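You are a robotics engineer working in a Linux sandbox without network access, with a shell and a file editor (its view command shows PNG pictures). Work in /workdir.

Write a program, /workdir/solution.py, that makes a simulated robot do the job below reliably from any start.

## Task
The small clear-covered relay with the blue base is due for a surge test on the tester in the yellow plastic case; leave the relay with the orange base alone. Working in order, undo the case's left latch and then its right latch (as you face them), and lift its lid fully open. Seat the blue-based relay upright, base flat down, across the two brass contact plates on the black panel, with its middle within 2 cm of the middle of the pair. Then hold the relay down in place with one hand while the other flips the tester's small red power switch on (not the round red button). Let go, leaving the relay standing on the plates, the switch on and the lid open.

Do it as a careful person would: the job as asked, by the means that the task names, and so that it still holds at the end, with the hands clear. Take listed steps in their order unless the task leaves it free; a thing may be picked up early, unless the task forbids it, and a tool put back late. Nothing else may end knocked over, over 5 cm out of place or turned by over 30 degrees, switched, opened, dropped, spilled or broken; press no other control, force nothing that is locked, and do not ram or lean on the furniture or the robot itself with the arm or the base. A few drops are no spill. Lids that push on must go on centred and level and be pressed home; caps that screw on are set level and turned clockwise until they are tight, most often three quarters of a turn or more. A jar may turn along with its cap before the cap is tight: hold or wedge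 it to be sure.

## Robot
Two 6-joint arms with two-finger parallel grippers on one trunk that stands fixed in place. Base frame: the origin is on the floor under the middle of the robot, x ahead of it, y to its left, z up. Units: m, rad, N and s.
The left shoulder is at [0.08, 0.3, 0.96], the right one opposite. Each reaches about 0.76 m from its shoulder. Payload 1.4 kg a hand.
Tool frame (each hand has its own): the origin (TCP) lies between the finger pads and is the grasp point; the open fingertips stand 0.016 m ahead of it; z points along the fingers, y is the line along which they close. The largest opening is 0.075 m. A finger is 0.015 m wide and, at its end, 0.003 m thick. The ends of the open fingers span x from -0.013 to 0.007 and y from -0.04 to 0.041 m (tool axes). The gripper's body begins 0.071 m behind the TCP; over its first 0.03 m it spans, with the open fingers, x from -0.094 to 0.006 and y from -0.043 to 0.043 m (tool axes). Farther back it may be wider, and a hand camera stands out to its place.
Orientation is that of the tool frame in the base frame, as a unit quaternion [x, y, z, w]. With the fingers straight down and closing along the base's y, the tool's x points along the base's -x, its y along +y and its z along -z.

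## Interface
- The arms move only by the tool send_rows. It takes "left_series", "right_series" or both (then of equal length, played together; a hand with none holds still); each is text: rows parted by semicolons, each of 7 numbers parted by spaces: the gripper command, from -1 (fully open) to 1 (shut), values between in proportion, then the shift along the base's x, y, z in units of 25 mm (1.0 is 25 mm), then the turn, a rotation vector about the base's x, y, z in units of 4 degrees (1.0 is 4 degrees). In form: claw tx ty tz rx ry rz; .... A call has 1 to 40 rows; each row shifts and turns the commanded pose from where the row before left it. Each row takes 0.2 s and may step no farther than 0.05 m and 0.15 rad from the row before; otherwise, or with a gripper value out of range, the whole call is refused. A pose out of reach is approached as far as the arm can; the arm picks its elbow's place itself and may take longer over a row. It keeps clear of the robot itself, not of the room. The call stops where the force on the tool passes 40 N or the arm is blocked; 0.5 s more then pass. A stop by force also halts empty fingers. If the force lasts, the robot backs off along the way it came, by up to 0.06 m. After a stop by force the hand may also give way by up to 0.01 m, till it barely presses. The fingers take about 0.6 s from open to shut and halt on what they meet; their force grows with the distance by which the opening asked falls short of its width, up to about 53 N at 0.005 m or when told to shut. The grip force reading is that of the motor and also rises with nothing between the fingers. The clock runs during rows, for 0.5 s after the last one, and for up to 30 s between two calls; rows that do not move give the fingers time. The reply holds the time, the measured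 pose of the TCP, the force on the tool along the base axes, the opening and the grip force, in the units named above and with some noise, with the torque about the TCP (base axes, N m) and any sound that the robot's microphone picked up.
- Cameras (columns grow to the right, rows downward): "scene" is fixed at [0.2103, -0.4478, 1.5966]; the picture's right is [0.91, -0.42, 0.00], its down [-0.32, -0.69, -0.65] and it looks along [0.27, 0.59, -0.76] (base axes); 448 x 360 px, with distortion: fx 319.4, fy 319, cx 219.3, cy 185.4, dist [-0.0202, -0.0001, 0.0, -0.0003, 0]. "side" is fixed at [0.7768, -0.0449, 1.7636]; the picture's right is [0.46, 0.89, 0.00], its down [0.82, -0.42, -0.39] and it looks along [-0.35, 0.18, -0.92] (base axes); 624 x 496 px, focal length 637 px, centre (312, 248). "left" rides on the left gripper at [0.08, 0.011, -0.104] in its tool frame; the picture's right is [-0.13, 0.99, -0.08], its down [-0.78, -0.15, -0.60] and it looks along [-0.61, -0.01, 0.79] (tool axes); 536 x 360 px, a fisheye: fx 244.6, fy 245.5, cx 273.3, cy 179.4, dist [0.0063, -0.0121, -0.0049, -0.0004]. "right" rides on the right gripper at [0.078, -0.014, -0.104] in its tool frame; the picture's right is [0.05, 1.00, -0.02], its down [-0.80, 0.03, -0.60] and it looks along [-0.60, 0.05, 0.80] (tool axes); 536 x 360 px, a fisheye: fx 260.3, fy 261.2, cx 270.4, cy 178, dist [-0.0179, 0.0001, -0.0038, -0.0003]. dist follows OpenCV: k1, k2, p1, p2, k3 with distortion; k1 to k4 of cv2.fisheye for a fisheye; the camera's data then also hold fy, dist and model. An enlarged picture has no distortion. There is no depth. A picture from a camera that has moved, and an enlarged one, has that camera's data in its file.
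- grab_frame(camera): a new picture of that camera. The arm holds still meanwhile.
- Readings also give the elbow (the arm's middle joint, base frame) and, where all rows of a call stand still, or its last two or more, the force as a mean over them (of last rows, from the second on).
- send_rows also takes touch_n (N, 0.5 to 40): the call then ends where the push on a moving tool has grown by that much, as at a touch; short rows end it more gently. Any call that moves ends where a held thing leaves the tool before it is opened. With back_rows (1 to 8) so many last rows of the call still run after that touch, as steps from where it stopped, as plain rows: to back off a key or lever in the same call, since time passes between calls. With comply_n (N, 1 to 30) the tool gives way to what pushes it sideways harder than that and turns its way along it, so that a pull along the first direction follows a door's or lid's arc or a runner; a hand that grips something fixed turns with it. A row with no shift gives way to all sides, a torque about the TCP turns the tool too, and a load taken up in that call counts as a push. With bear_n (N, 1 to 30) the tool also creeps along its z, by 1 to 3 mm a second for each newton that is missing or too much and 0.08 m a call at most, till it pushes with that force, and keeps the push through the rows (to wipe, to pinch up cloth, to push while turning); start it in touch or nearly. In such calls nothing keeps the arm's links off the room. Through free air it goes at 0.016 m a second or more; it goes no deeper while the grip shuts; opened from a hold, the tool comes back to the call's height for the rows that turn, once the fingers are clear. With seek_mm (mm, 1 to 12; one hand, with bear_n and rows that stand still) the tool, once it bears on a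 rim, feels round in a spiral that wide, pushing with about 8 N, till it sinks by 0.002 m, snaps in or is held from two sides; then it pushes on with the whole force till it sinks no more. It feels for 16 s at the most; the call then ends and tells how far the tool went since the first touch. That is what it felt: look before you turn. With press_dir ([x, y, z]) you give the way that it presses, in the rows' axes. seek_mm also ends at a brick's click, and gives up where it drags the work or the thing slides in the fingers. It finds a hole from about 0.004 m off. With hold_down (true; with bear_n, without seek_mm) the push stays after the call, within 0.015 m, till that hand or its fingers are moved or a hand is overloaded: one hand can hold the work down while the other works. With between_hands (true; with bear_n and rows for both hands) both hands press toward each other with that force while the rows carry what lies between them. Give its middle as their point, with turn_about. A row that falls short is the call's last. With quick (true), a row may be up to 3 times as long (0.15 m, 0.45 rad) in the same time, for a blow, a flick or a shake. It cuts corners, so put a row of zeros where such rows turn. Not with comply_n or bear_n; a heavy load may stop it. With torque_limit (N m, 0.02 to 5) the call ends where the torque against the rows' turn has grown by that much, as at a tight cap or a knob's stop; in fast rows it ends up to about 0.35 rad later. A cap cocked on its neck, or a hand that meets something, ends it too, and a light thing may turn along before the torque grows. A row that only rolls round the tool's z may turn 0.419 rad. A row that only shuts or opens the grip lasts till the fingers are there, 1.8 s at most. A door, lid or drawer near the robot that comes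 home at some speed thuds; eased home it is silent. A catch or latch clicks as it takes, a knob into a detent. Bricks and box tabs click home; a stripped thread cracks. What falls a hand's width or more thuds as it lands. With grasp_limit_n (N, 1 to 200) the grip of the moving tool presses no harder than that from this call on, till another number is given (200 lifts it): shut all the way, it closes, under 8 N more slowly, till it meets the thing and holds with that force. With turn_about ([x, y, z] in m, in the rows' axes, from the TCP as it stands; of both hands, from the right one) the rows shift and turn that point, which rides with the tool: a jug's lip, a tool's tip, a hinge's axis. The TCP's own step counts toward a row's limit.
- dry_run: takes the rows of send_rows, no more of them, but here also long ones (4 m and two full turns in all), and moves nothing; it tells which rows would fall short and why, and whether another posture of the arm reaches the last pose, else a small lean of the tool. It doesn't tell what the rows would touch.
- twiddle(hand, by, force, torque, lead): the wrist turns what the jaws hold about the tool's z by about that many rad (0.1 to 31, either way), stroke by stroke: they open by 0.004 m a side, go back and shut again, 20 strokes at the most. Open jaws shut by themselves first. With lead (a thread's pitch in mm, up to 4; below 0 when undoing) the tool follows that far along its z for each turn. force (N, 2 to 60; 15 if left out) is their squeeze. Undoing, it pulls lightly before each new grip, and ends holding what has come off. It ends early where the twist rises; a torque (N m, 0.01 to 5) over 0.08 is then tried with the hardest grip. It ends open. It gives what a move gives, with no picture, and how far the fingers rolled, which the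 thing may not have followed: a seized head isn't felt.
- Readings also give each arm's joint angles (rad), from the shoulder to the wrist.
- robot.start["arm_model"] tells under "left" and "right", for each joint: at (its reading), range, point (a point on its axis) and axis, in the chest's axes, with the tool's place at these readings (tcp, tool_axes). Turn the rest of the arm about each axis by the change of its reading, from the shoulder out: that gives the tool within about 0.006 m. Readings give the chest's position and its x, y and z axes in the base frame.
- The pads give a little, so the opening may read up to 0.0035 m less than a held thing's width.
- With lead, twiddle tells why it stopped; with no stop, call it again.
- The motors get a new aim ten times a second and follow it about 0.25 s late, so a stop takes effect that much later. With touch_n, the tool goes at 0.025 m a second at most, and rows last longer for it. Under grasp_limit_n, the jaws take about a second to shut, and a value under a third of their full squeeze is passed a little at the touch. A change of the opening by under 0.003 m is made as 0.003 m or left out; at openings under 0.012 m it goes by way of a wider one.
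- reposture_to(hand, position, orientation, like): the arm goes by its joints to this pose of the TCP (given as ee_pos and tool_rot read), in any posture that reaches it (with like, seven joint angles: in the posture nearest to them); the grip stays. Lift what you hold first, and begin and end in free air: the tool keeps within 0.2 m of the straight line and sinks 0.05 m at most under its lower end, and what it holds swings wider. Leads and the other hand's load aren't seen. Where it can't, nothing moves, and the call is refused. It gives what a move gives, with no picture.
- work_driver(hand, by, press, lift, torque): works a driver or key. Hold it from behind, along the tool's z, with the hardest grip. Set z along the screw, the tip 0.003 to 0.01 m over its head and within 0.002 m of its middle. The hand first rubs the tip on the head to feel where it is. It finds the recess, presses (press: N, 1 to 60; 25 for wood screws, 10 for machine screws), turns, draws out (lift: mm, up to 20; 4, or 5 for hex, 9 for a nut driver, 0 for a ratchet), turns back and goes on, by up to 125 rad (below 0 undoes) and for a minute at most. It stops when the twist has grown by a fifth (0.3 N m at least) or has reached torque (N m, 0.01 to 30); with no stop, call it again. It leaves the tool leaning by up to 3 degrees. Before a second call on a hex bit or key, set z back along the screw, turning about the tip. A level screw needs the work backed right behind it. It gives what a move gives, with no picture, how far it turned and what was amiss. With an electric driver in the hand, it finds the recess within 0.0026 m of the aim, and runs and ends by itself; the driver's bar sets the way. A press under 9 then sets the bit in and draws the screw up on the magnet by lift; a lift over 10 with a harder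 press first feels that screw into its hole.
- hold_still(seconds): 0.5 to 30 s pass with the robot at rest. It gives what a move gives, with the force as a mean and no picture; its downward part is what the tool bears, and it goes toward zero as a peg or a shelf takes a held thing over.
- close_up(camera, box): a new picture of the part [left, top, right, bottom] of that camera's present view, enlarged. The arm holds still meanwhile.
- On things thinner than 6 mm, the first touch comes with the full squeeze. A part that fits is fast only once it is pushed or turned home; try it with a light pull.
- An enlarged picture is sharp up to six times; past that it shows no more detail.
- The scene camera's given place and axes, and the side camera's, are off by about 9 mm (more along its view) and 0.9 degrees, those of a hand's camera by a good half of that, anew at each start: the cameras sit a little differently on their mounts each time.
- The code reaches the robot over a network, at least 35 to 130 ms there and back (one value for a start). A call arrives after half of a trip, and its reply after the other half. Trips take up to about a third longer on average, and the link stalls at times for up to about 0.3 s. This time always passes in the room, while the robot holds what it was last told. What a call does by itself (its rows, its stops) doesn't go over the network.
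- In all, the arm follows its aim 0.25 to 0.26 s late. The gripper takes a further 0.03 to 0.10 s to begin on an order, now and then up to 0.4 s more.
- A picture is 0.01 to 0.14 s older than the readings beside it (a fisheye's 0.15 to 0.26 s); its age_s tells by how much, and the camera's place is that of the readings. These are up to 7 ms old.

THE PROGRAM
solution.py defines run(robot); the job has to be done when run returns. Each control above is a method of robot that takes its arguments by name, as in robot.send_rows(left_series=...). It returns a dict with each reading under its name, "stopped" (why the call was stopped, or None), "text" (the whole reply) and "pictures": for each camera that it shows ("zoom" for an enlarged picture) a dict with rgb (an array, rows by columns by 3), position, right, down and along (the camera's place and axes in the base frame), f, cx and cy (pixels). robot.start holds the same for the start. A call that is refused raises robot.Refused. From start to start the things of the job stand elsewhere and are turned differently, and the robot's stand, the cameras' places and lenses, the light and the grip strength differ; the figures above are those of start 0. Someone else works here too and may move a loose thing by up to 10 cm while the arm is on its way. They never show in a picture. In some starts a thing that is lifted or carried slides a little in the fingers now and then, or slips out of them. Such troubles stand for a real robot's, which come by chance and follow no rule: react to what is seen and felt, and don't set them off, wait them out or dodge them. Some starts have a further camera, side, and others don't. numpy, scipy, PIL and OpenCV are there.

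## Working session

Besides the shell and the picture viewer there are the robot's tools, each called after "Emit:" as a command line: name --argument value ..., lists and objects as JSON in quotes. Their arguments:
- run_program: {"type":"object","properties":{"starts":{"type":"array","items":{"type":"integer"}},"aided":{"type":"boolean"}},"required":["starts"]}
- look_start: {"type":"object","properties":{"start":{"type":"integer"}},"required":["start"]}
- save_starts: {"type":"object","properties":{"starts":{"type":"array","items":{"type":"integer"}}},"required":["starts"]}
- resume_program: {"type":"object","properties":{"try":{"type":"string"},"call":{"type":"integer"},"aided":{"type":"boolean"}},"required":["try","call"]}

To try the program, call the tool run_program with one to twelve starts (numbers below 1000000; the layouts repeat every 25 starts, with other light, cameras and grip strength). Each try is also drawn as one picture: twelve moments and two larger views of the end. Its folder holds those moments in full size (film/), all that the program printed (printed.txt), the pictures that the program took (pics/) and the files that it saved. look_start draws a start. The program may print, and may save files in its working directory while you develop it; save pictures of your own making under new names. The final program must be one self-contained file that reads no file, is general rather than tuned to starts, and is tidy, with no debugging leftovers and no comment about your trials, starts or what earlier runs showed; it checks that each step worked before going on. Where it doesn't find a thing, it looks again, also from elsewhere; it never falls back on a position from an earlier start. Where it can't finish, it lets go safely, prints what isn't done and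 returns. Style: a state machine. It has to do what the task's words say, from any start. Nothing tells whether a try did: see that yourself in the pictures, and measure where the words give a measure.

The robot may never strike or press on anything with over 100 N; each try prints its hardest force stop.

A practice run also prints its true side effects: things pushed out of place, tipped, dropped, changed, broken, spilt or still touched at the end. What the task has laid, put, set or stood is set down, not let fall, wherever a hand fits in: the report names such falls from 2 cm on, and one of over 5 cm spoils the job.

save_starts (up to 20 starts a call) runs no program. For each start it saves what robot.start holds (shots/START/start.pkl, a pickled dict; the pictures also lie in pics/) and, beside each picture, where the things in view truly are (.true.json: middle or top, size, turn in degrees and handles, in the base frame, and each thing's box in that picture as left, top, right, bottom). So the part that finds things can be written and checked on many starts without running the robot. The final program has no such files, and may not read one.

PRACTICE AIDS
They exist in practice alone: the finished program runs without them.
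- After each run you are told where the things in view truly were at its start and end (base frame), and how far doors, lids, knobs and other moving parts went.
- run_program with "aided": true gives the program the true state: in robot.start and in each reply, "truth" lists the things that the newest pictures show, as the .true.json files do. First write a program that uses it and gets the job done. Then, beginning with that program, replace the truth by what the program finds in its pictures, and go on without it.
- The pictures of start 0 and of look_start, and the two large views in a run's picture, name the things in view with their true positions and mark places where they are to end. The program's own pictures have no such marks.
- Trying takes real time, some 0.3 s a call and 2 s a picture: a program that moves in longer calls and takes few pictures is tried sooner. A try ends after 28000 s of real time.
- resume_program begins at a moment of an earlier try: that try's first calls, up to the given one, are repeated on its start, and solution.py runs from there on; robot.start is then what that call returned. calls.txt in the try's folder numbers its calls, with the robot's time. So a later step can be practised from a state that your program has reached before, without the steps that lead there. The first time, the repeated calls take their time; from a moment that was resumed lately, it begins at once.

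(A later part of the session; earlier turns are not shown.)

View /workdir/runs/044_start217/film.png

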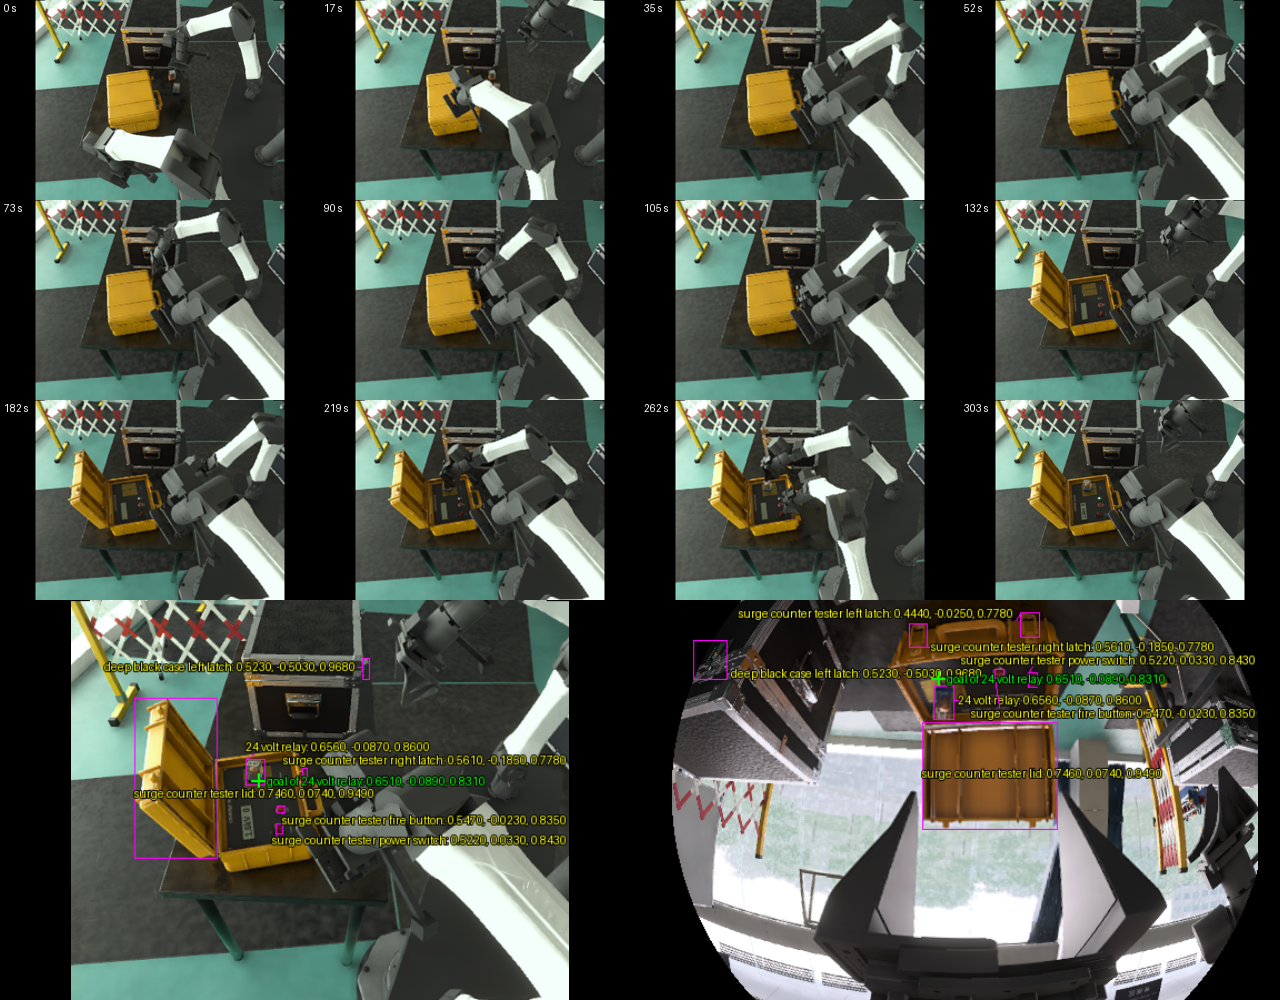

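Emit:
run_program --starts '[224,225,226,227,228,229,230,231,232,233,234,235]'

```text
start 224: the program ran to its end; ended at 343 s after 170 calls; force stops 0; side effects: none; picture: runs/045_start224/film.png
truly, at the start (base frame, m): surge counter tester left latch middle [0.469, 0.12, 0.86], turned to 0.0 degrees (shut 0.0, open 168.0); surge counter tester right latch middle [0.583, -0.042, 0.86], turned to 0.0 degrees (shut 0.0, open 168.0); surge counter tester lid middle [0.626, 0.11, 0.885], turned to -0.0 degrees (shut 0.0, open 105.0); 24 volt relay middle [0.408, -0.02, 0.782], turned 2.0 degrees; deep black case left latch middle [0.6, -0.325, 0.975], turned to 0.0 degrees (shut 0.0, open 168.0); 110 volt relay middle [0.553, -0.164, 0.782], turned -131.0 degrees; surge counter tester middle [0.609, 0.098, 0.803], turned -55.0 degrees; deep black case left handle middle [0.696, -0.154, 0.858], turned to -0.0 degrees (shut 0.0, open 90.0); deep black case middle [0.829, -0.356, 0.861], turned -57.0 degrees
truly, at the end (base frame, m): surge counter tester left latch middle [0.46, 0.122, 0.784], turned to 168.0 degrees (shut 0.0, open 168.0); surge counter tester right latch middle [0.572, -0.041, 0.784], turned to 168.0 degrees (shut 0.0, open 168.0); surge counter tester lid middle [0.765, 0.211, 0.955], turned to 105.0 degrees (shut 0.0, open 105.0); 24 volt relay middle [0.661, 0.053, 0.866], turned -18.0 degrees; counter tester contact pad top [0.665, 0.051, 0.837], turned -56.0 degrees; surge counter tester power switch middle [0.54, 0.178, 0.849], turned to 18.0 degrees (shut -18.0, open 18.0); surge counter tester fire button middle [0.563, 0.121, 0.841], slid to -0.0 (shut 0.0, open 0.004); deep black case left latch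 middle [0.6, -0.325, 0.975], turned to 0.0 degrees (shut 0.0, open 168.0); 110 volt relay middle [0.553, -0.164, 0.782], turned -131.0 degrees; surge counter tester middle [0.604, 0.101, 0.803], turned -56.0 degrees
truly, parts that move: surge counter tester left latch turns from 0 (shut) to 168 (open) degrees: 0 at the start, 0 to 168 on the way, 168 at the end; surge counter tester right latch turns from 0 (shut) to 168 (open) degrees: 0 at the start, 0 to 168 on the way, 168 at the end; surge counter tester lid turns from 0 (shut) to 105 (open) degrees: -0 at the start, -0 to 105 on the way, 105 at the end; deep black case left latch turns from 0 (shut) to 168 (open) degrees: 0 at the start, 0 to 0 on the way, 0 at the end; deep black case left handle turns from 0 (shut) to 90 (open) degrees: -0 at the start, -0 to -0 on the way, -0 at the end; deep black case lid turns from 0 (shut) to 100 (open) degrees: -0 at the start, -0 to -0 on the way, -0 at the end; surge counter tester power switch turns from -18 (shut) to 18 (open) degrees: -18 at the start, -18 to 18 on the way, 18 at the end; surge counter tester fire button slides from 0 (shut) to 4 (open) mm: -0 at the start, -0 to -0 on the way, -0 at the end

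start 225: the program ran to its end; ended at 342 s after 173 calls; force stops 0; side effects: none; picture: runs/045_start225/film.png
truly, at the start (base frame, m): surge counter tester left latch middle [0.521, 0.219, 0.86], turned to 0.0 degrees (shut 0.0, open 168.0); surge counter tester right latch middle [0.59, 0.034, 0.86], turned to 0.0 degrees (shut 0.0, open 168.0); surge counter tester lid middle [0.671, 0.17, 0.886], turned to -0.0 degrees (shut 0.0, open 105.0); 24 volt relay middle [0.526, -0.088, 0.783], turned -70.0 degrees; 110 volt relay middle [0.639, -0.147, 0.783], turned -128.0 degrees; deep black case left latch middle [0.694, -0.305, 0.975], turned to 0.0 degrees (shut 0.0, open 168.0); surge counter tester middle [0.651, 0.162, 0.804], turned -70.0 degrees; deep black case left handle middle [0.782, -0.131, 0.858], turned to -0.0 degrees (shut 0.0, open 90.0)
truly, at the end (base frame, m): surge counter tester left latch middle [0.509, 0.216, 0.784], turned to 168.0 degrees (shut 0.0, open 168.0); surge counter tester right latch middle [0.579, 0.031, 0.784], turned to 168.0 degrees (shut 0.0, open 168.0); surge counter tester lid middle [0.826, 0.231, 0.955], turned to 105.0 degrees (shut 0.0, open 105.0); 24 volt relay middle [0.694, 0.099, 0.867], turned -21.0 degrees; counter tester contact pad top [0.691, 0.099, 0.838], turned -69.0 degrees; surge counter tester power switch middle [0.599, 0.252, 0.849], turned to 18.0 degrees (shut -18.0, open 18.0); surge counter tester fire button middle [0.608, 0.191, 0.841], slid to -0.0 (shut 0.0, open 0.004); deep black case left latch middle [0.694, -0.305, 0.975], turned to 0.0 degrees (shut 0.0, open 168.0)
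truly, parts that move: surge counter tester left latch turns from 0 (shut) to 168 (open) degrees: 0 at the start, 0 to 168 on the way, 168 at the end; surge counter tester right latch turns from 0 (shut) to 168 (open) degrees: 0 at the start, 0 to 168 on the way, 168 at the end; surge counter tester lid turns from 0 (shut) to 105 (open) degrees: -0 at the start, -0 to 105 on the way, 105 at the end; deep black case left latch turns from 0 (shut) to 168 (open) degrees: 0 at the start, 0 to 0 on the way, 0 at the end; deep black case left handle turns from 0 (shut) to 90 (open) degrees: -0 at the start, -0 to -0 on the way, -0 at the end; surge counter tester power switch turns from -18 (shut) to 18 (open) degrees: -18 at the start, -18 to 18 on the way, 18 at the end; surge counter tester fire button slides from 0 (shut) to 4 (open) mm: -0 at the start, -0 to -0 on the way, -0 at the end

start 226: the program ran to its end; ended at 363 s after 176 calls; force stops 0; side effects: none; picture: runs/045_start226/film.png
truly, at the start (base frame, m): surge counter tester left latch middle [0.507, 0.029, 0.86], turned to 0.0 degrees (shut 0.0, open 168.0); surge counter tester right latch middle [0.627, -0.129, 0.86], turned to 0.0 degrees (shut 0.0, open 168.0); surge counter tester lid middle [0.665, 0.024, 0.885], turned to -0.0 degrees (shut 0.0, open 105.0); 24 volt relay middle [0.397, -0.035, 0.782], turned -33.0 degrees; 110 volt relay middle [0.572, -0.248, 0.782], turned -136.0 degrees; deep black case left latch middle [0.603, -0.412, 0.975], turned to 0.0 degrees (shut 0.0, open 168.0); deep black case left handle middle [0.715, -0.252, 0.858], turned to -0.0 degrees (shut 0.0, open 90.0); surge counter tester middle [0.648, 0.011, 0.803], turned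 -53.0 degrees
truly, at the end (base frame, m): surge counter tester left latch middle [0.497, 0.027, 0.784], turned to 168.0 degrees (shut 0.0, open 168.0); surge counter tester right latch middle [0.614, -0.133, 0.784], turned to 168.0 degrees (shut 0.0, open 168.0); surge counter tester lid middle [0.799, 0.125, 0.955], turned to 105.0 degrees (shut 0.0, open 105.0); 24 volt relay middle [0.702, -0.038, 0.866], turned 31.0 degrees; counter tester contact pad top [0.704, -0.037, 0.837], turned -54.0 degrees; surge counter tester power switch middle [0.575, 0.085, 0.849], turned to 18.0 degrees (shut -18.0, open 18.0); deep black case left latch middle [0.603, -0.412, 0.975], turned to 0.0 degrees (shut 0.0, open 168.0); surge counter tester fire button middle [0.599, 0.029, 0.841], slid to -0.0 (shut 0.0, open 0.004); 110 volt relay middle [0.572, -0.248, 0.782], turned -136.0 degrees
truly, parts that move: surge counter tester left latch turns from 0 (shut) to 168 (open) degrees: 0 at the start, 0 to 168 on the way, 168 at the end; surge counter tester right latch turns from 0 (shut) to 168 (open) degrees: 0 at the start, 0 to 168 on the way, 168 at the end; surge counter tester lid turns from 0 (shut) to 105 (open) degrees: -0 at the start, -0 to 105 on the way, 105 at the end; deep black case left latch turns from 0 (shut) to 168 (open) degrees: 0 at the start, 0 to 0 on the way, 0 at the end; deep black case left handle turns from 0 (shut) to 90 (open) degrees: -0 at the start, -0 to -0 on the way, -0 at the end; deep black case lid turns from 0 (shut) to 100 (open) degrees: -0 at the start, -0 to -0 on the way, -0 at the end; surge counter tester power switch turns from -18 (shut) to 18 (open) degrees: -18 at the start, -18 to 18 on the way, 18 at the end; surge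 counter tester fire button slides from 0 (shut) to 4 (open) mm: -0 at the start, -0 to -0 on the way, -0 at the end

start 227: the program ran to its end; ended at 373 s after 174 calls; force stops 0; side effects: none; picture: runs/045_start227/film.png
truly, at the start (base frame, m): surge counter tester left latch middle [0.488, 0.073, 0.851], turned to 0.0 degrees (shut 0.0, open 168.0); surge counter tester right latch middle [0.61, -0.083, 0.851], turned to 0.0 degrees (shut 0.0, open 168.0); surge counter tester lid middle [0.646, 0.071, 0.877], turned to -0.0 degrees (shut 0.0, open 105.0); 24 volt relay middle [0.4, -0.076, 0.774], turned -115.0 degrees; 110 volt relay middle [0.518, -0.223, 0.774], turned -141.0 degrees; deep black case left latch middle [0.534, -0.389, 0.966], turned to 0.0 degrees (shut 0.0, open 168.0); surge counter tester middle [0.629, 0.057, 0.795], turned -52.0 degrees; deep black case left handle middle [0.66, -0.24, 0.849], turned to -0.0 degrees (shut 0.0, open 90.0)
truly, at the end (base frame, m): surge counter tester left latch middle [0.48, 0.071, 0.775], turned to 168.0 degrees (shut 0.0, open 168.0); surge counter tester right latch middle [0.598, -0.088, 0.775], turned to 168.0 degrees (shut 0.0, open 168.0); surge counter tester lid middle [0.78, 0.172, 0.947], turned to 105.0 degrees (shut 0.0, open 105.0); 24 volt relay middle [0.686, 0.006, 0.858], turned -152.0 degrees; counter tester contact pad top [0.687, 0.008, 0.829], turned -53.0 degrees; surge counter tester power switch middle [0.557, 0.13, 0.84], turned to 18.0 degrees (shut -18.0, open 18.0); deep black case left latch middle [0.534, -0.389, 0.966], turned to 0.0 degrees (shut 0.0, open 168.0); 110 volt relay middle [0.518, -0.223, 0.774], turned -141.0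 degrees; surge counter tester fire button middle [0.582, 0.074, 0.832], slid to -0.0 (shut 0.0, open 0.004)
truly, parts that move: surge counter tester left latch turns from 0 (shut) to 168 (open) degrees: 0 at the start, 0 to 168 on the way, 168 at the end; surge counter tester right latch turns from 0 (shut) to 168 (open) degrees: 0 at the start, 0 to 168 on the way, 168 at the end; surge counter tester lid turns from 0 (shut) to 105 (open) degrees: -0 at the start, -0 to 105 on the way, 105 at the end; deep black case left latch turns from 0 (shut) to 168 (open) degrees: 0 at the start, 0 to 0 on the way, 0 at the end; deep black case left handle turns from 0 (shut) to 90 (open) degrees: -0 at the start, -0 to -0 on the way, -0 at the end; deep black case lid turns from 0 (shut) to 100 (open) degrees: -0 at the start, -0 to -0 on the way, -0 at the end; surge counter tester power switch turns from -18 (shut) to 18 (open) degrees: -18 at the start, -18 to 18 on the way, 18 at the end; surge counter tester fire button slides from 0 (shut) to 4 (open) mm: -0 at the start, -0 to -0 on the way, -0 at the end

start 228: the program ran to its end; ended at 374 s after 175 calls; force stops 0; side effects: none; picture: runs/045_start228/film.png
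truly, at the start (base frame, m): surge counter tester left latch middle [0.541, -0.26, 0.863], turned to 0.0 degrees (shut 0.0, open 168.0); surge counter tester right latch middle [0.473, -0.446, 0.863], turned to 0.0 degrees (shut 0.0, open 168.0); surge counter tester lid middle [0.623, -0.395, 0.889], turned to -0.0 degrees (shut 0.0, open 105.0); 24 volt relay middle [0.38, -0.335, 0.786], turned -100.0 degrees; surge counter tester middle [0.602, -0.388, 0.807], turned -110.0 degrees; flat black case right latch middle [0.658, 0.348, 0.881], turned to 0.0 degrees (shut 0.0, open 168.0); 110 volt relay middle [0.369, -0.552, 0.786], turned 180.0 degrees; deep black case left handle middle [0.469, -0.654, 0.861], turned to -0.0 degrees (shut 0.0, open 90.0); flat black case handle middle [0.689, 0.53, 0.798], turned to -0.0 degrees (shut 0.0, open 90.0)
truly, at the end (base frame, m): surge counter tester left latch middle [0.534, -0.253, 0.788], turned to 168.0 degrees (shut 0.0, open 168.0); surge counter tester right latch middle [0.465, -0.438, 0.788], turned to 168.0 degrees (shut 0.0, open 168.0); surge counter tester lid middle [0.782, -0.45, 0.959], turned to 105.0 degrees (shut 0.0, open 105.0); 24 volt relay middle [0.598, -0.46, 0.87], turned 161.0 degrees; counter tester contact pad top [0.594, -0.46, 0.841], turned -110.0 degrees; surge counter tester power switch middle [0.626, -0.285, 0.853], turned to 18.0 degrees (shut -18.0, open 18.0); deep black case left latch middle [0.277, -0.693, 0.978], turned to 0.0 degrees (shut 0.0, open 168.0); surge counter tester fire button middle [0.592, -0.337, 0.845], slid to -0.0 (shut 0.0, open 0.004); 110 volt relay middle [0.369, -0.552, 0.786], turned 180.0 degrees; deep black case left handle middle [0.469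, -0.654, 0.861], turned to -0.0 degrees (shut 0.0, open 90.0); surge counter tester middle [0.6, -0.382, 0.807], turned -110.0 degrees
truly, parts that move: surge counter tester left latch turns from 0 (shut) to 168 (open) degrees: 0 at the start, 0 to 168 on the way, 168 at the end; surge counter tester right latch turns from 0 (shut) to 168 (open) degrees: 0 at the start, 0 to 168 on the way, 168 at the end; surge counter tester lid turns from 0 (shut) to 105 (open) degrees: -0 at the start, -0 to 105 on the way, 105 at the end; flat black case right latch turns from 0 (shut) to 168 (open) degrees: 0 at the start, 0 to 0 on the way, 0 at the end; deep black case left handle turns from 0 (shut) to 90 (open) degrees: -0 at the start, -0 to -0 on the way, -0 at the end; flat black case handle turns from 0 (shut) to 90 (open) degrees: -0 at the start, -0 to -0 on the way, -0 at the end; deep black case left latch turns from 0 (shut) to 168 (open) degrees: 0 at the start, 0 to 0 on the way, 0 at the end; deep black case lid turns from 0 (shut) to 100 (open) degrees: -0 at the start, -0 to -0 on the way, -0 at the end

start 229: the program ran to its end; ended at 397 s after 195 calls; force stops 1, the hardest at 40 N; side effects: none; picture: runs/045_start229/film.png
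truly, at the start (base frame, m): surge counter tester left latch middle [0.512, -0.263, 0.863], turned to 0.0 degrees (shut 0.0, open 168.0); surge counter tester right latch middle [0.438, -0.447, 0.863], turned to 0.0 degrees (shut 0.0, open 168.0); surge counter tester lid middle [0.589, -0.401, 0.889], turned to -0.0 degrees (shut 0.0, open 105.0); 24 volt relay middle [0.229, -0.399, 0.786], turned 172.0 degrees; flat black case right latch middle [0.595, 0.336, 0.881], turned to 0.0 degrees (shut 0.0, open 168.0); surge counter tester middle [0.569, -0.393, 0.807], turned -112.0 degrees; 110 volt relay middle [0.323, -0.566, 0.786], turned -180.0 degrees; flat black case handle middle [0.625, 0.518, 0.798], turned to -0.0 degrees (shut 0.0, open 90.0); deep black case left handle middle [0.424, -0.668, 0.861], turned to -0.0 degrees (shut 0.0, open 90.0); deep black case left latch middle [0.233, -0.707, 0.978], turned to 0.0 degrees (shut 0.0, open 168.0); flat black case lid middle [0.799, 0.491, 0.914], turned to -0.0 degrees (shut 0.0, open 100.0)
truly, at the end (base frame, m): surge counter tester left latch middle [0.507, -0.257, 0.787], turned to 168.0 degrees (shut 0.0, open 168.0); surge counter tester right latch middle [0.433, -0.441, 0.787], turned to 168.0 degrees (shut 0.0, open 168.0); surge counter tester lid middle [0.75, -0.461, 0.958], turned to 105.0 degrees (shut 0.0, open 105.0); 24 volt relay middle [0.564, -0.462, 0.87], turned -139.0 degrees; counter tester contact pad top [0.561, -0.466, 0.841], turned -112.0 degrees; surge counter tester power switch middle [0.598, -0.292, 0.852], turned to 18.0 degrees (shut -18.0, open 18.0); surge counter tester fire button middle [0.563, -0.343, 0.844], slid to -0.0 (shut 0.0, open 0.004); 110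 volt relay middle [0.323, -0.566, 0.786], turned -180.0 degrees; deep black case left latch middle [0.233, -0.707, 0.978], turned to 0.0 degrees (shut 0.0, open 168.0); surge counter tester middle [0.569, -0.389, 0.807], turned -112.0 degrees; deep black case left handle middle [0.424, -0.668, 0.861], turned to -0.0 degrees (shut 0.0, open 90.0); flat black case right latch middle [0.595, 0.336, 0.881], turned to 0.0 degrees (shut 0.0, open 168.0)
truly, parts that move: surge counter tester left latch turns from 0 (shut) to 168 (open) degrees: 0 at the start, 0 to 168 on the way, 168 at the end; surge counter tester right latch turns from 0 (shut) to 168 (open) degrees: 0 at the start, 0 to 168 on the way, 168 at the end; surge counter tester lid turns from 0 (shut) to 105 (open) degrees: -0 at the start, -0 to 105 on the way, 105 at the end; flat black case right latch turns from 0 (shut) to 168 (open) degrees: 0 at the start, 0 to 0 on the way, 0 at the end; flat black case handle turns from 0 (shut) to 90 (open) degrees: -0 at the start, -0 to -0 on the way, -0 at the end; deep black case left handle turns from 0 (shut) to 90 (open) degrees: -0 at the start, -0 to -0 on the way, -0 at the end; deep black case left latch turns from 0 (shut) to 168 (open) degrees: 0 at the start, 0 to 0 on the way, 0 at the end; flat black case lid turns from 0 (shut) to 100 (open) degrees: -0 at the start, -0 to -0 on the way, -0 at the end
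Setback in undoing the left latch: the right arm was stopped: stopped in row 1 (right hand): the force on the tool passed its limit at 40 N (the readings are from after the stop); the commanded pose is now the measured one.

start 230: the program ran to its end; ended at 368 s after 175 calls; force stops 0; side effects: none; picture: runs/045_start230/film.png
truly, at the start (base frame, m): surge counter tester left latch middle [0.511, 0.152, 0.863], turned to 0.0 degrees (shut 0.0, open 168.0); surge counter tester right latch middle [0.614, -0.017, 0.863], turned to 0.0 degrees (shut 0.0, open 168.0); surge counter tester lid middle [0.668, 0.132, 0.889], turned to -0.0 degrees (shut 0.0, open 105.0); 24 volt relay middle [0.517, -0.171, 0.786], turned 98.0 degrees; deep black case left latch middle [0.653, -0.313, 0.978], turned to 0.0 degrees (shut 0.0, open 168.0); 110 volt relay middle [0.61, -0.153, 0.786], turned -132.0 degrees; surge counter tester middle [0.649, 0.12, 0.807], turned -59.0 degrees; deep black case left handle middle [0.753, -0.146, 0.861], turned to -0.0 degrees (shut 0.0, open 90.0)
truly, at the end (base frame, m): surge counter tester left latch middle [0.499, 0.147, 0.787], turned to 168.0 degrees (shut 0.0, open 168.0); surge counter tester right latch middle [0.604, -0.021, 0.787], turned to 168.0 degrees (shut 0.0, open 168.0); surge counter tester lid middle [0.808, 0.222, 0.958], turned to 105.0 degrees (shut 0.0, open 105.0); 24 volt relay middle [0.696, 0.066, 0.87], turned 145.0 degrees; counter tester contact pad top [0.7, 0.067, 0.841], turned -58.0 degrees; surge counter tester power switch middle [0.582, 0.199, 0.852], turned to 18.0 degrees (shut -18.0, open 18.0); surge counter tester fire button middle [0.601, 0.141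, 0.844], slid to -0.0 (shut 0.0, open 0.004); deep black case left latch middle [0.653, -0.313, 0.978], turned to 0.0 degrees (shut 0.0, open 168.0); 110 volt relay middle [0.61, -0.153, 0.786], turned -132.0 degrees
truly, parts that move: surge counter tester left latch turns from 0 (shut) to 168 (open) degrees: 0 at the start, 0 to 168 on the way, 168 at the end; surge counter tester right latch turns from 0 (shut) to 168 (open) degrees: 0 at the start, 0 to 168 on the way, 168 at the end; surge counter tester lid turns from 0 (shut) to 105 (open) degrees: -0 at the start, -0 to 105 on the way, 105 at the end; deep black case left latch turns from 0 (shut) to 168 (open) degrees: 0 at the start, 0 to 0 on the way, 0 at the end; deep black case left handle turns from 0 (shut) to 90 (open) degrees: -0 at the start, -0 to -0 on the way, -0 at the end; deep black case lid turns from 0 (shut) to 100 (open) degrees: -0 at the start, -0 to -0 on the way, -0 at the end; surge counter tester power switch turns from -18 (shut) to 18 (open) degrees: -18 at the start, -18 to 18 on the way, 18 at the end; surge counter tester fire button slides from 0 (shut) to 4 (open) mm: -0 at the start, -0 to -0 on the way, -0 at the end

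start 231: the program ran to its end; ended at 387 s after 180 calls; force stops 0; side effects: none; picture: runs/045_start231/film.png
truly, at the start (base frame, m): surge counter tester left latch middle [0.343, 0.481, 0.864], turned to 0.0 degrees (shut 0.0, open 168.0); surge counter tester right latch middle [0.541, 0.495, 0.864], turned to 0.0 degrees (shut 0.0, open 168.0); surge counter tester lid middle [0.434, 0.611, 0.89], turned to -0.0 degrees (shut 0.0, open 105.0); 24 volt relay middle [0.498, 0.283, 0.787], turned 41.0 degrees; surge counter tester middle [0.435, 0.589, 0.808], turned 4.0 degrees
truly, at the end (base frame, m): surge counter tester left latch middle [0.343, 0.466, 0.791], turned to 155.6 degrees (shut 0.0, open 168.0); surge counter tester right latch middle [0.54, 0.479, 0.79], turned to 160.9 degrees (shut 0.0, open 168.0); surge counter tester lid middle [0.427, 0.78, 0.96], turned to 105.0 degrees (shut 0.0, open 105.0); 24 volt relay middle [0.51, 0.613, 0.871], turned -1.0 degrees; counter tester contact pad top [0.51, 0.61, 0.842], turned 3.0 degrees; surge counter tester power switch middle [0.337, 0.571, 0.853], turned to 18.0 degrees (shut -18.0, open 18.0); surge counter tester fire button middle [0.397, 0.56, 0.845], slid to -0.0 (shut 0.0, open 0.004); surge counter tester middle [0.436, 0.585, 0.808], turned 3.0 degrees
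truly, parts that move: surge counter tester left latch turns from 0 (shut) to 168 (open) degrees: 0 at the start, 0 to 168 on the way, 155.6 at the end; surge counter tester right latch turns from 0 (shut) to 168 (open) degrees: 0 at the start, 0 to 168 on the way, 160.9 at the end; surge counter tester lid turns from 0 (shut) to 105 (open) degrees: -0 at the start, -0 to 105 on the way, 105 at the end; deep black case left handle turns from 0 (shut) to 90 (open) degrees: -0 at the start, -0 to -0 on the way, -0 at the end; deep black case left latch turns from 0 (shut) to 168 (open) degrees: 0 at the start, 0 to 0 on the way, 0 at the end; deep black case lid turns from 0 (shut) to 100 (open) degrees: -0 at the start, -0 to -0 on the way, -0 at the end; surge counter tester power switch turns from -18 (shut) to 18 (open) degrees: -18 at the start, -18 to 18 on the way, 18 at the end; surge counter tester fire button slides from 0 (shut) to 4 (open) mm: -0 at the start, -0 to -0 on the way, -0 at the end

start 232: the program ran to its end; ended at 403 s after 189 calls; force stops 0; side effects: none; picture: runs/045_start232/film.png
truly, at the start (base frame, m): surge counter tester left latch middle [0.504, -0.315, 0.863], turned to 0.0 degrees (shut 0.0, open 168.0); surge counter tester right latch middle [0.429, -0.498, 0.863], turned to 0.0 degrees (shut 0.0, open 168.0); surge counter tester lid middle [0.58, -0.453, 0.888], turned to -0.0 degrees (shut 0.0, open 105.0); 24 volt relay middle [0.299, -0.57, 0.785], turned -56.0 degrees; 110 volt relay middle [0.345, -0.628, 0.785], turned -176.0 degrees; deep black case left latch middle [0.263, -0.774, 0.978], turned to 0.0 degrees (shut 0.0, open 168.0); flat black case right latch middle [0.643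, 0.424, 0.881], turned to 0.0 degrees (shut 0.0, open 168.0); deep black case left handle middle [0.451, -0.723, 0.861], turned to -0.0 degrees (shut 0.0, open 90.0); flat black case handle middle [0.662, 0.608, 0.797], turned to -0.0 degrees (shut 0.0, open 90.0); surge counter tester middle [0.56, -0.445, 0.806], turned -113.0 degrees
truly, at the end (base frame, m): surge counter tester left latch middle [0.499, -0.31, 0.787], turned to 168.0 degrees (shut 0.0, open 168.0); surge counter tester right latch middle [0.423, -0.493, 0.787], turned to 168.0 degrees (shut 0.0, open 168.0); surge counter tester lid middle [0.739, -0.517, 0.958], turned to 105.0 degrees (shut 0.0, open 105.0); 24 volt relay middle [0.557, -0.511, 0.869], turned -47.0 degrees; counter tester contact pad top [0.551, -0.52, 0.84], turned -113.0 degrees; surge counter tester power switch middle [0.589, -0.347, 0.852], turned to 18.0 degrees (shut -18.0, open 18.0); surge counter tester fire button middle [0.553, -0.397, 0.844], slid to -0.0 (shut 0.0, open 0.004); 110 volt relay middle [0.345, -0.628, 0.785], turned -176.0 degrees; surge counter tester middle [0.559, -0.443, 0.806], turned -113.0 degrees; deep black case left latch middle [0.263, -0.774, 0.978], turned to 0.0 degrees (shut 0.0, open 168.0); deep black case left handle middle [0.451, -0.723, 0.861], turned to -0.0 degrees (shut 0.0, open 90.0)
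truly, parts that move: surge counter tester left latch turns from 0 (shut) to 168 (open) degrees: 0 at the start, 0 to 168 on the way, 168 at the end; surge counter tester right latch turns from 0 (shut) to 168 (open) degrees: 0 at the start, 0 to 168 on the way, 168 at the end; surge counter tester lid turns from 0 (shut) to 105 (open) degrees: -0 at the start, -0 to 105 on the way, 105 at the end; deep black case left latch turns from 0 (shut) to 168 (open) degrees: 0 at the start, 0 to 0 on the way, 0 at the end; flat black case right latch turns from 0 (shut) to 168 (open) degrees: 0 at the start, 0 to 0 on the way, 0 at the end; deep black case left handle turns from 0 (shut) to 90 (open) degrees: -0 at the start, -0 to -0 on the way, -0 at the end; flat black case handle turns from 0 (shut) to 90 (open) degrees: -0 at the start, -0 to -0 on the way, -0 at the end; deep black case lid turns from 0 (shut) to 100 (open) degrees: -0 at the start, -0 to -0 on the way, -0 at the end

start 233: the program ran to its end; ended at 344 s after 169 calls; force stops 0; side effects: none; picture: runs/045_start233/film.png
truly, at the start (base frame, m): surge counter tester left latch middle [0.445, 0.121, 0.853], turned to 0.0 degrees (shut 0.0, open 168.0); surge counter tester right latch middle [0.558, -0.042, 0.853], turned to 0.0 degrees (shut 0.0, open 168.0); surge counter tester lid middle [0.603, 0.11, 0.879], turned to -0.0 degrees (shut 0.0, open 105.0); 24 volt relay middle [0.4, -0.048, 0.776], turned -90.0 degrees; 110 volt relay middle [0.533, -0.198, 0.776], turned -132.0 degrees; deep black case left latch middle [0.576, -0.36, 0.968], turned to 0.0 degrees (shut 0.0, open 168.0); surge counter tester middle [0.585, 0.098, 0.797], turned -55.0 degrees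; deep black case left handle middle [0.676, -0.193, 0.851], turned to -0.0 degrees (shut 0.0, open 90.0); deep black case middle [0.803, -0.399, 0.855], turned -58.0 degrees; flat black case right latch middle [0.142, 0.651, 0.871], turned to 0.0 degrees (shut 0.0, open 168.0); deep black case lid middle [0.803, -0.399, 1.015], turned to -0.0 degrees (shut 0.0, open 100.0)
truly, at the end (base frame, m): surge counter tester left latch middle [0.445, 0.122, 0.778], turned to 168.0 degrees (shut 0.0, open 168.0); surge counter tester right latch middle [0.556, -0.042, 0.778], turned to 168.0 degrees (shut 0.0, open 168.0); surge counter tester lid middle [0.75, 0.209, 0.949], turned to 105.0 degrees (shut 0.0, open 105.0); 24 volt relay middle [0.646, 0.052, 0.86], turned -120.0 degrees; counter tester contact pad top [0.649, 0.05, 0.831], turned -56.0 degrees; surge counter tester power switch middle [0.525, 0.177, 0.843], turned to 18.0 degrees (shut -18.0, open 18.0); surge counter tester fire button middle [0.547, 0.12, 0.835], slid to -0.0 (shut 0.0, open 0.004); deep black case left latch middle [0.576, -0.36, 0.968], turned to 0.0 degrees (shut 0.0, open 168.0); 110 volt relay middle [0.533, -0.198, 0.776], turned -132.0 degrees; surge counter tester middle [0.589, 0.1, 0.797], turned -56.0 degrees
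truly, parts that move: surge counter tester left latch turns from 0 (shut) to 168 (open) degrees: 0 at the start, 0 to 168 on the way, 168 at the end; surge counter tester right latch turns from 0 (shut) to 168 (open) degrees: 0 at the start, 0 to 168 on the way, 168 at the end; surge counter tester lid turns from 0 (shut) to 105 (open) degrees: -0 at the start, -0 to 105 on the way, 105 at the end; deep black case left latch turns from 0 (shut) to 168 (open) degrees: 0 at the start, 0 to 0 on the way, 0 at the end; deep black case left handle turns from 0 (shut) to 90 (open) degrees: -0 at the start, -0 to -0 on the way, -0 at the end; flat black case right latch turns from 0 (shut) to 168 (open) degrees: 0 at the start, 0 to 0 on the way, 0 at the end; deep black case lid turns from 0 (shut) to 100 (open) degrees: -0 at the start, -0 to -0 on the way, -0 at the end; surge counter tester power switch turns from -18 (shut) to 18 (open) degrees: -18 at the start, -18 to 18 on the way, 18 at the end
Setback in seating the relay on the plates: nothing takes the relay's weight.

start 234: the program ran to its end; ended at 346 s after 169 calls; force stops 0; side effects: none; picture: runs/045_start234/film.png
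truly, at the start (base frame, m): surge counter tester left latch middle [0.446, 0.019, 0.858], turned to 0.0 degrees (shut 0.0, open 168.0); surge counter tester right latch middle [0.564, -0.14, 0.858], turned to 0.0 degrees (shut 0.0, open 168.0); surge counter tester lid middle [0.603, 0.013, 0.884], turned to -0.0 degrees (shut 0.0, open 105.0); 24 volt relay middle [0.441, -0.143, 0.781], turned -71.0 degrees; 110 volt relay middle [0.504, -0.248, 0.781], turned -139.0 degrees; deep black case left latch middle [0.527, -0.413, 0.973], turned to 0.0 degrees (shut 0.0, open 168.0); deep black case left handle middle [0.647, -0.259, 0.856], turned to -0.0 degrees (shut 0.0, open 90.0); surge counter tester middle [0.586, 0.0, 0.802], turned -53.0 degrees
truly, at the end (base frame, m): surge counter tester left latch middle [0.436, 0.012, 0.782], turned to 168.0 degrees (shut 0.0, open 168.0); surge counter tester right latch middle [0.555, -0.146, 0.782], turned to 168.0 degrees (shut 0.0, open 168.0); surge counter tester lid middle [0.736, 0.115, 0.954], turned to 105.0 degrees (shut 0.0, open 105.0); 24 volt relay middle [0.644, -0.048, 0.865], turned -69.0 degrees; counter tester contact pad top [0.643, -0.049, 0.836], turned -53.0 degrees; surge counter tester power switch middle [0.513, 0.072, 0.847], turned to 18.0 degrees (shut -18.0, open 18.0); deep black case left latch middle [0.527, -0.413, 0.973], turned to 0.0 degrees (shut 0.0, open 168.0); 110 volt relay middle [0.504, -0.248, 0.781], turned -139.0 degrees; surge counter tester fire button middle [0.538, 0.015, 0.839], slid to -0.0 (shut 0.0, open 0.004); deep black case left handle middle [0.647, -0.259, 0.856], turned to -0.0 degrees (shut 0.0, open 90.0)
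truly, parts that move: surge counter tester left latch turns from 0 (shut) to 168 (open) degrees: 0 at the start, 0 to 168 on the way, 168 at the end; surge counter tester right latch turns from 0 (shut) to 168 (open) degrees: 0 at the start, 0 to 168 on the way, 168 at the end; surge counter tester lid turns from 0 (shut) to 105 (open) degrees: -0 at the start, -0 to 105 on the way, 105 at the end; deep black case left latch turns from 0 (shut) to 168 (open) degrees: 0 at the start, 0 to 0 on the way, 0 at the end; deep black case left handle turns from 0 (shut) to 90 (open) degrees: -0 at the start, -0 to -0 on the way, -0 at the end; deep black case lid turns from 0 (shut) to 100 (open) degrees: -0 at the start, -0 to -0 on the way, -0 at the end; surge counter tester power switch turns from -18 (shut) to 18 (open) degrees: -18 at the start, -18 to 18 on the way, 18 at the end; surge counter tester fire button slides from 0 (shut) to 4 (open) mm: -0 at the start, -0 to -0 on the way, -0 at the end

start 235: the program ran to its end; ended at 373 s after 195 calls; force stops 0; side effects: none; picture: runs/045_start235/film.png
truly, at the start (base frame, m): surge counter tester left latch middle [0.497, 0.036, 0.851], turned to 0.0 degrees (shut 0.0, open 168.0); surge counter tester right latch middle [0.596, -0.136, 0.851], turned to 0.0 degrees (shut 0.0, open 168.0); surge counter tester lid middle [0.653, 0.011, 0.877], turned to -0.0 degrees (shut 0.0, open 105.0); 24 volt relay middle [0.521, -0.151, 0.774], turned -51.0 degrees; 110 volt relay middle [0.576, -0.271, 0.774], turned -136.0 degrees; deep black case left latch middle [0.607, -0.435, 0.966], turned to 0.0 degrees (shut 0.0, open 168.0); deep black case left handle middle [0.719, -0.275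, 0.849], turned to -0.0 degrees (shut 0.0, open 90.0); surge counter tester middle [0.635, 0.001, 0.795], turned -60.0 degrees
truly, at the end (base frame, m): surge counter tester left latch middle [0.476, 0.033, 0.775], turned to 168.0 degrees (shut 0.0, open 168.0); surge counter tester right latch middle [0.569, -0.142, 0.775], turned to 168.0 degrees (shut 0.0, open 168.0); surge counter tester lid middle [0.789, 0.086, 0.947], turned to 105.0 degrees (shut 0.0, open 105.0); 24 volt relay middle [0.669, -0.059, 0.858], turned -71.0 degrees; counter tester contact pad top [0.671, -0.061, 0.829], turned -62.0 degrees; surge counter tester power switch middle [0.562, 0.079, 0.84], turned to 18.0 degrees (shut -18.0, open 18.0); surge counter tester fire button middle [0.578, 0.02, 0.832], slid to -0.0 (shut 0.0, open 0.004); deep black case left latch middle [0.607, -0.435, 0.966], turned to 0.0 degrees (shut 0.0, open 168.0); 110 volt relay middle [0.576, -0.271, 0.774], turned -136.0 degrees
truly, parts that move: surge counter tester left latch turns from 0 (shut) to 168 (open) degrees: 0 at the start, 0 to 168 on the way, 168 at the end; surge counter tester right latch turns from 0 (shut) to 168 (open) degrees: 0 at the start, 0 to 168 on the way, 168 at the end; surge counter tester lid turns from 0 (shut) to 105 (open) degrees: -0 at the start, -0 to 105 on the way, 105 at the end; deep black case left latch turns from 0 (shut) to 168 (open) degrees: 0 at the start, 0 to 0 on the way, 0 at the end; deep black case left handle turns from 0 (shut) to 90 (open) degrees: -0 at the start, -0 to -0 on the way, -0 at the end; deep black case lid turns from 0 (shut) to 100 (open) degrees: -0 at the start, -0 to -0 on the way, -0 at the end; surge counter tester power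 switch turns from -18 (shut) to 18 (open) degrees: -18 at the start, -18 to 18 on the way, 18 at the end; surge counter tester fire button slides from 0 (shut) to 4 (open) mm: -0 at the start, -0 to -0 on the way, -0 at the end
Setback in setting the relay aside: the relay has moved.
```

View /workdir/runs/045_start233/film.png

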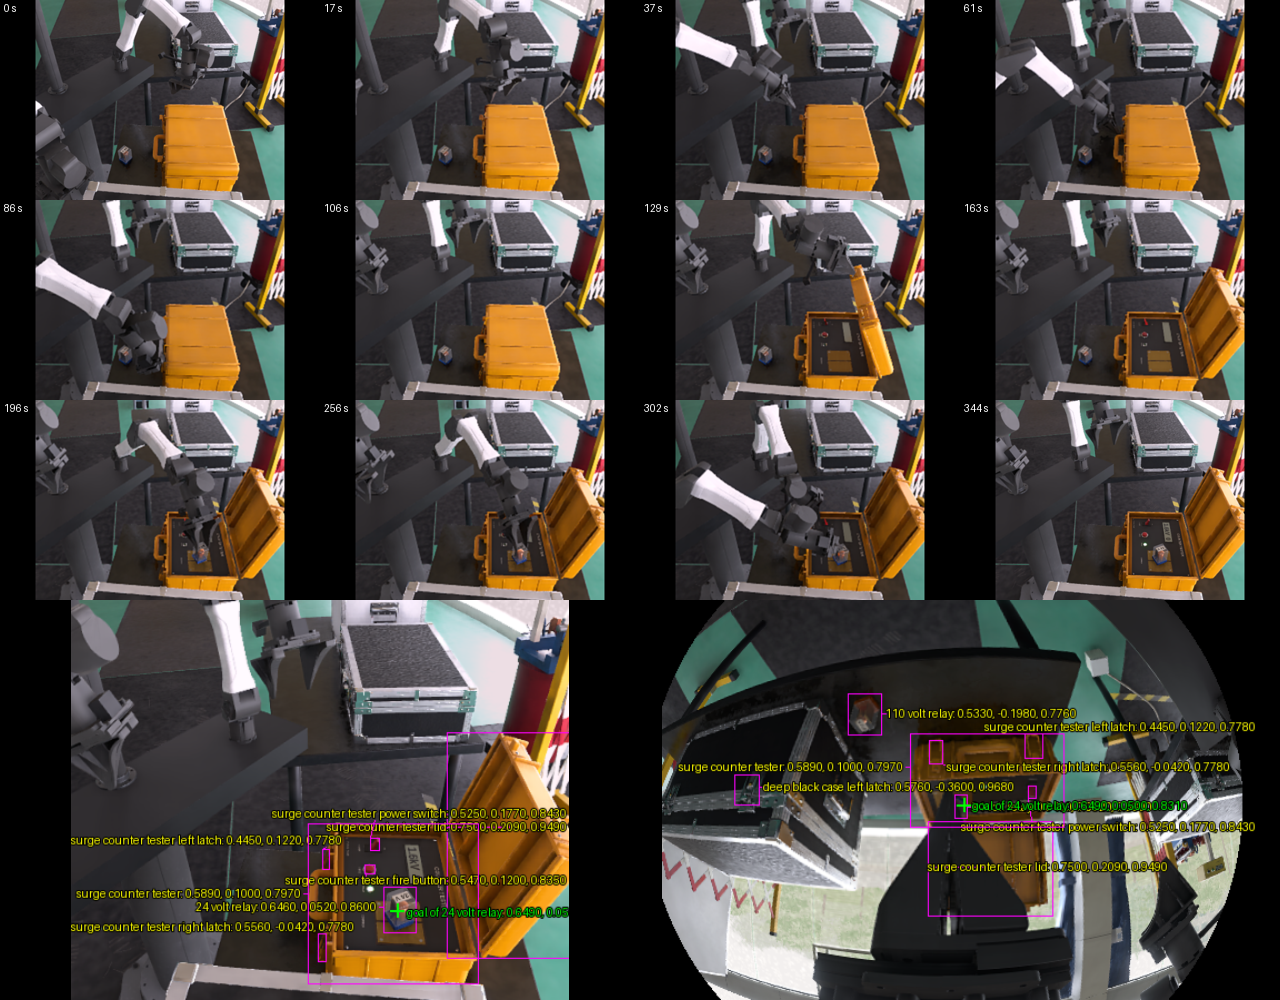

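View /workdir/runs/045_start229/film.png

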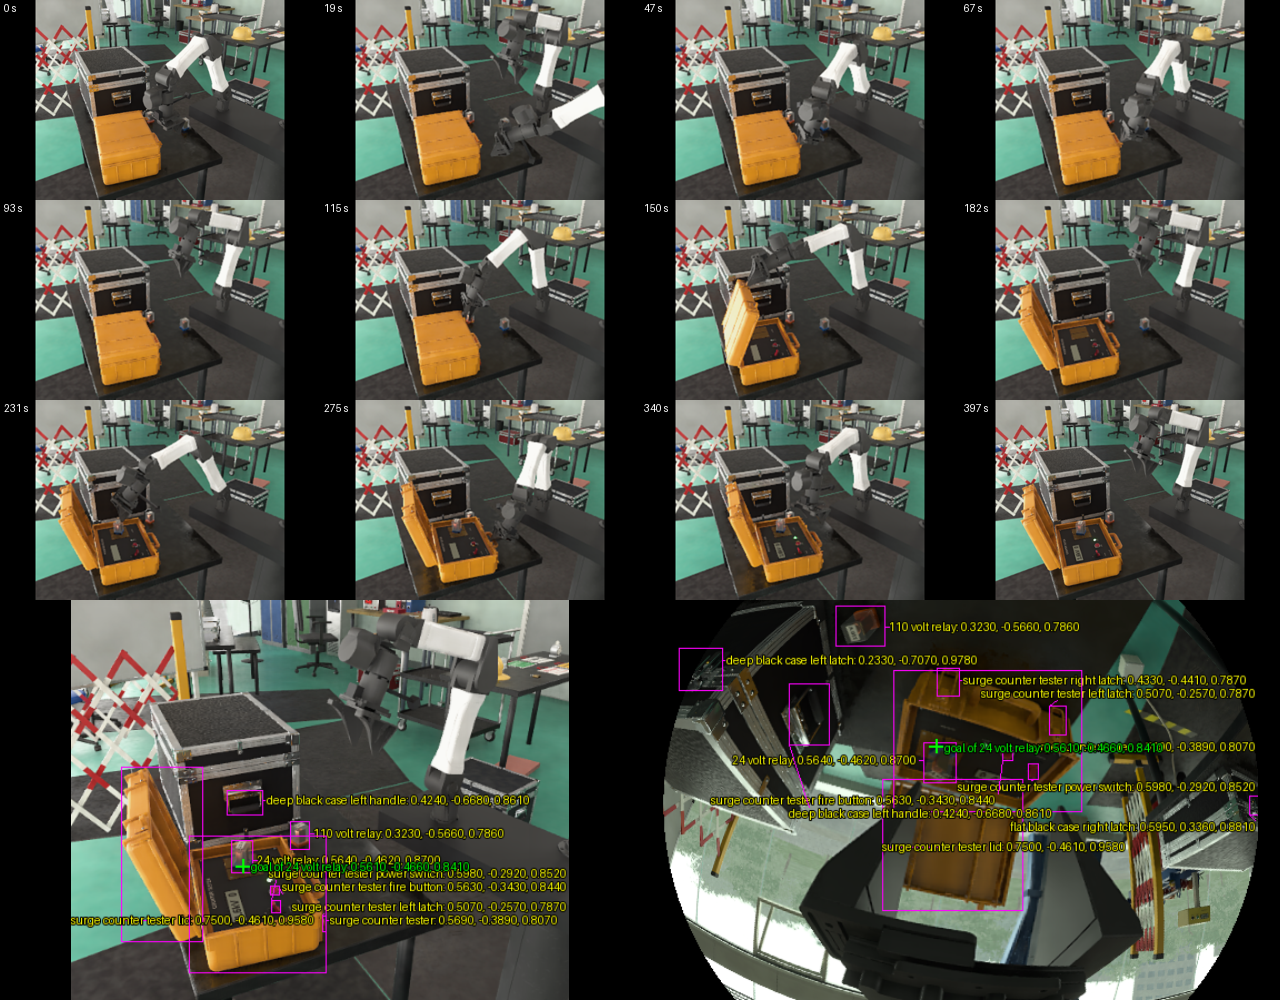

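View /workdir/runs/045_start235/film.png

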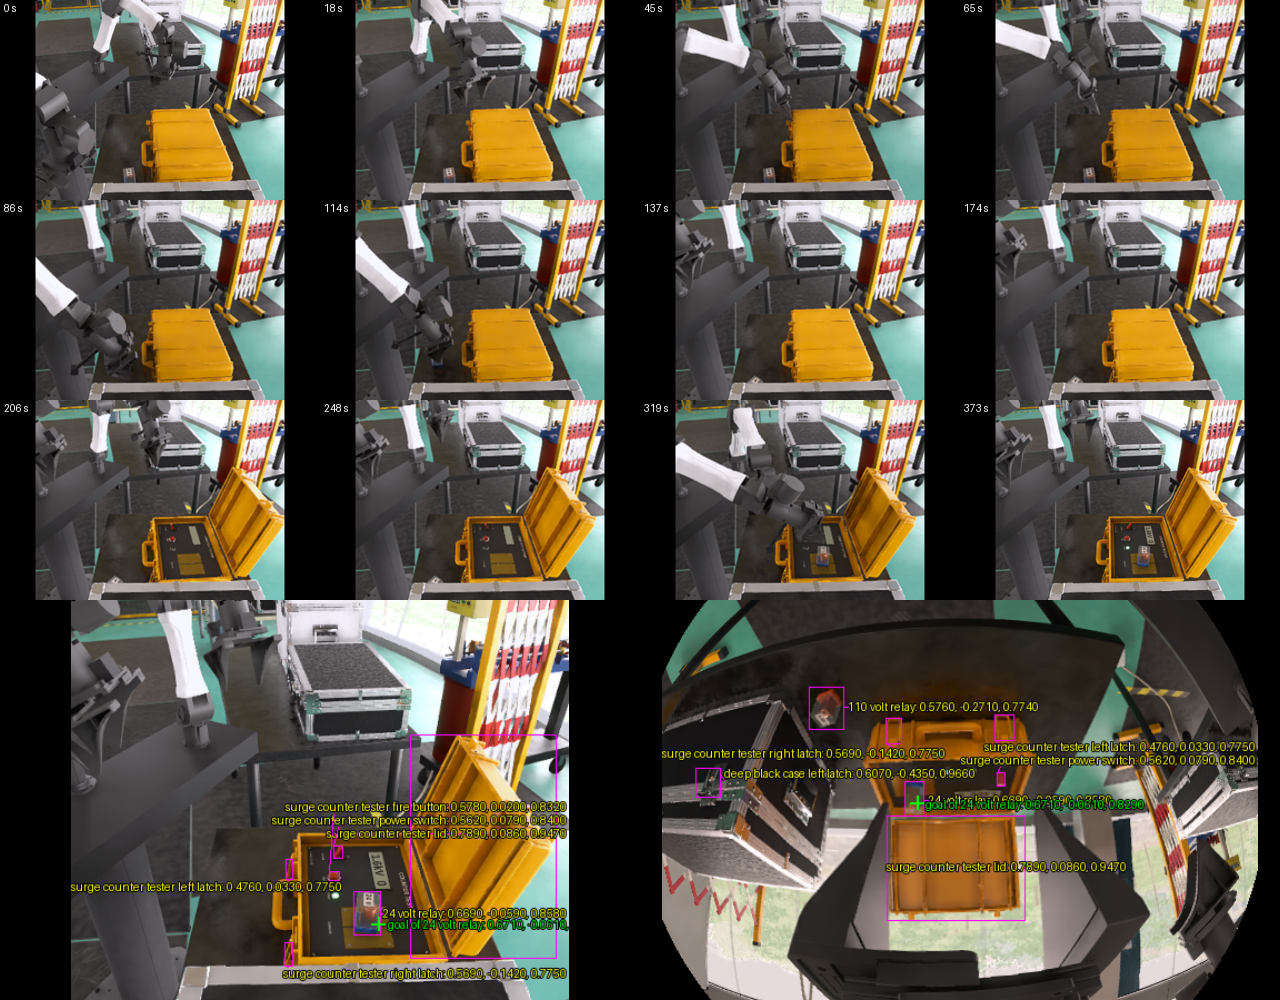

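```bash
cd /workdir && ls runs/045_start233 && cat runs/045_start233/printed.txt && cut -c1-230 runs/045_start233/calls.txt | tail -62
```

```text
calls.txt
film
film.png
pics
printed.txt
solution.py
Setback in seating the relay on the plates: nothing takes the relay's weight.
108 245.8 s send_rows
109 247.7 s send_rows
110 247.8 s grab_frame
111 253.2 s send_rows
112 254.0 s send_rows
113 255.0 s send_rows
114 255.7 s send_rows
115 256.5 s send_rows
116 257.3 s send_rows
117 258.1 s send_rows
118 259.5 s send_rows
119 261.3 s send_rows
120 261.4 s grab_frame
121 265.8 s close_up
122 271.2 s send_rows
123 271.3 s grab_frame
124 275.1 s send_rows
125 275.2 s grab_frame
126 278.0 s close_up
127 282.9 s send_rows
128 283.0 s grab_frame
129 286.7 s close_up
130 290.6 s send_rows
131 291.4 s send_rows
132 292.2 s send_rows
133 293.0 s send_rows
134 293.8 s send_rows
135 294.6 s send_rows
136 295.3 s send_rows
137 296.1 s send_rows
138 296.9 s send_rows
139 300.9 s send_rows
140 302.1 s send_rows
141 302.9 s send_rows
142 303.8 s send_rows
143 304.5 s send_rows
144 305.3 s send_rows
145 306.1 s send_rows
146 306.9 s send_rows
147 307.7 s send_rows
148 308.4 s send_rows
149 309.3 s send_rows
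150 310.1 s send_rows
151 310.9 s send_rows
152 311.7 s send_rows
153 312.9 s send_rows
154 314.5 s send_rows
155 316.7 s send_rows
156 318.1 s send_rows
157 320.9 s send_rows
158 324.1 s send_rows
159 324.2 s grab_frame
160 326.9 s send_rows
161 326.9 s grab_frame
162 329.8 s close_up
163 332.1 s send_rows
164 332.4 s grab_frame
165 332.9 s grab_frame
166 336.0 s send_rows
167 336.1 s grab_frame
168 339.5 s close_up
169 344.1 s send_rows
```

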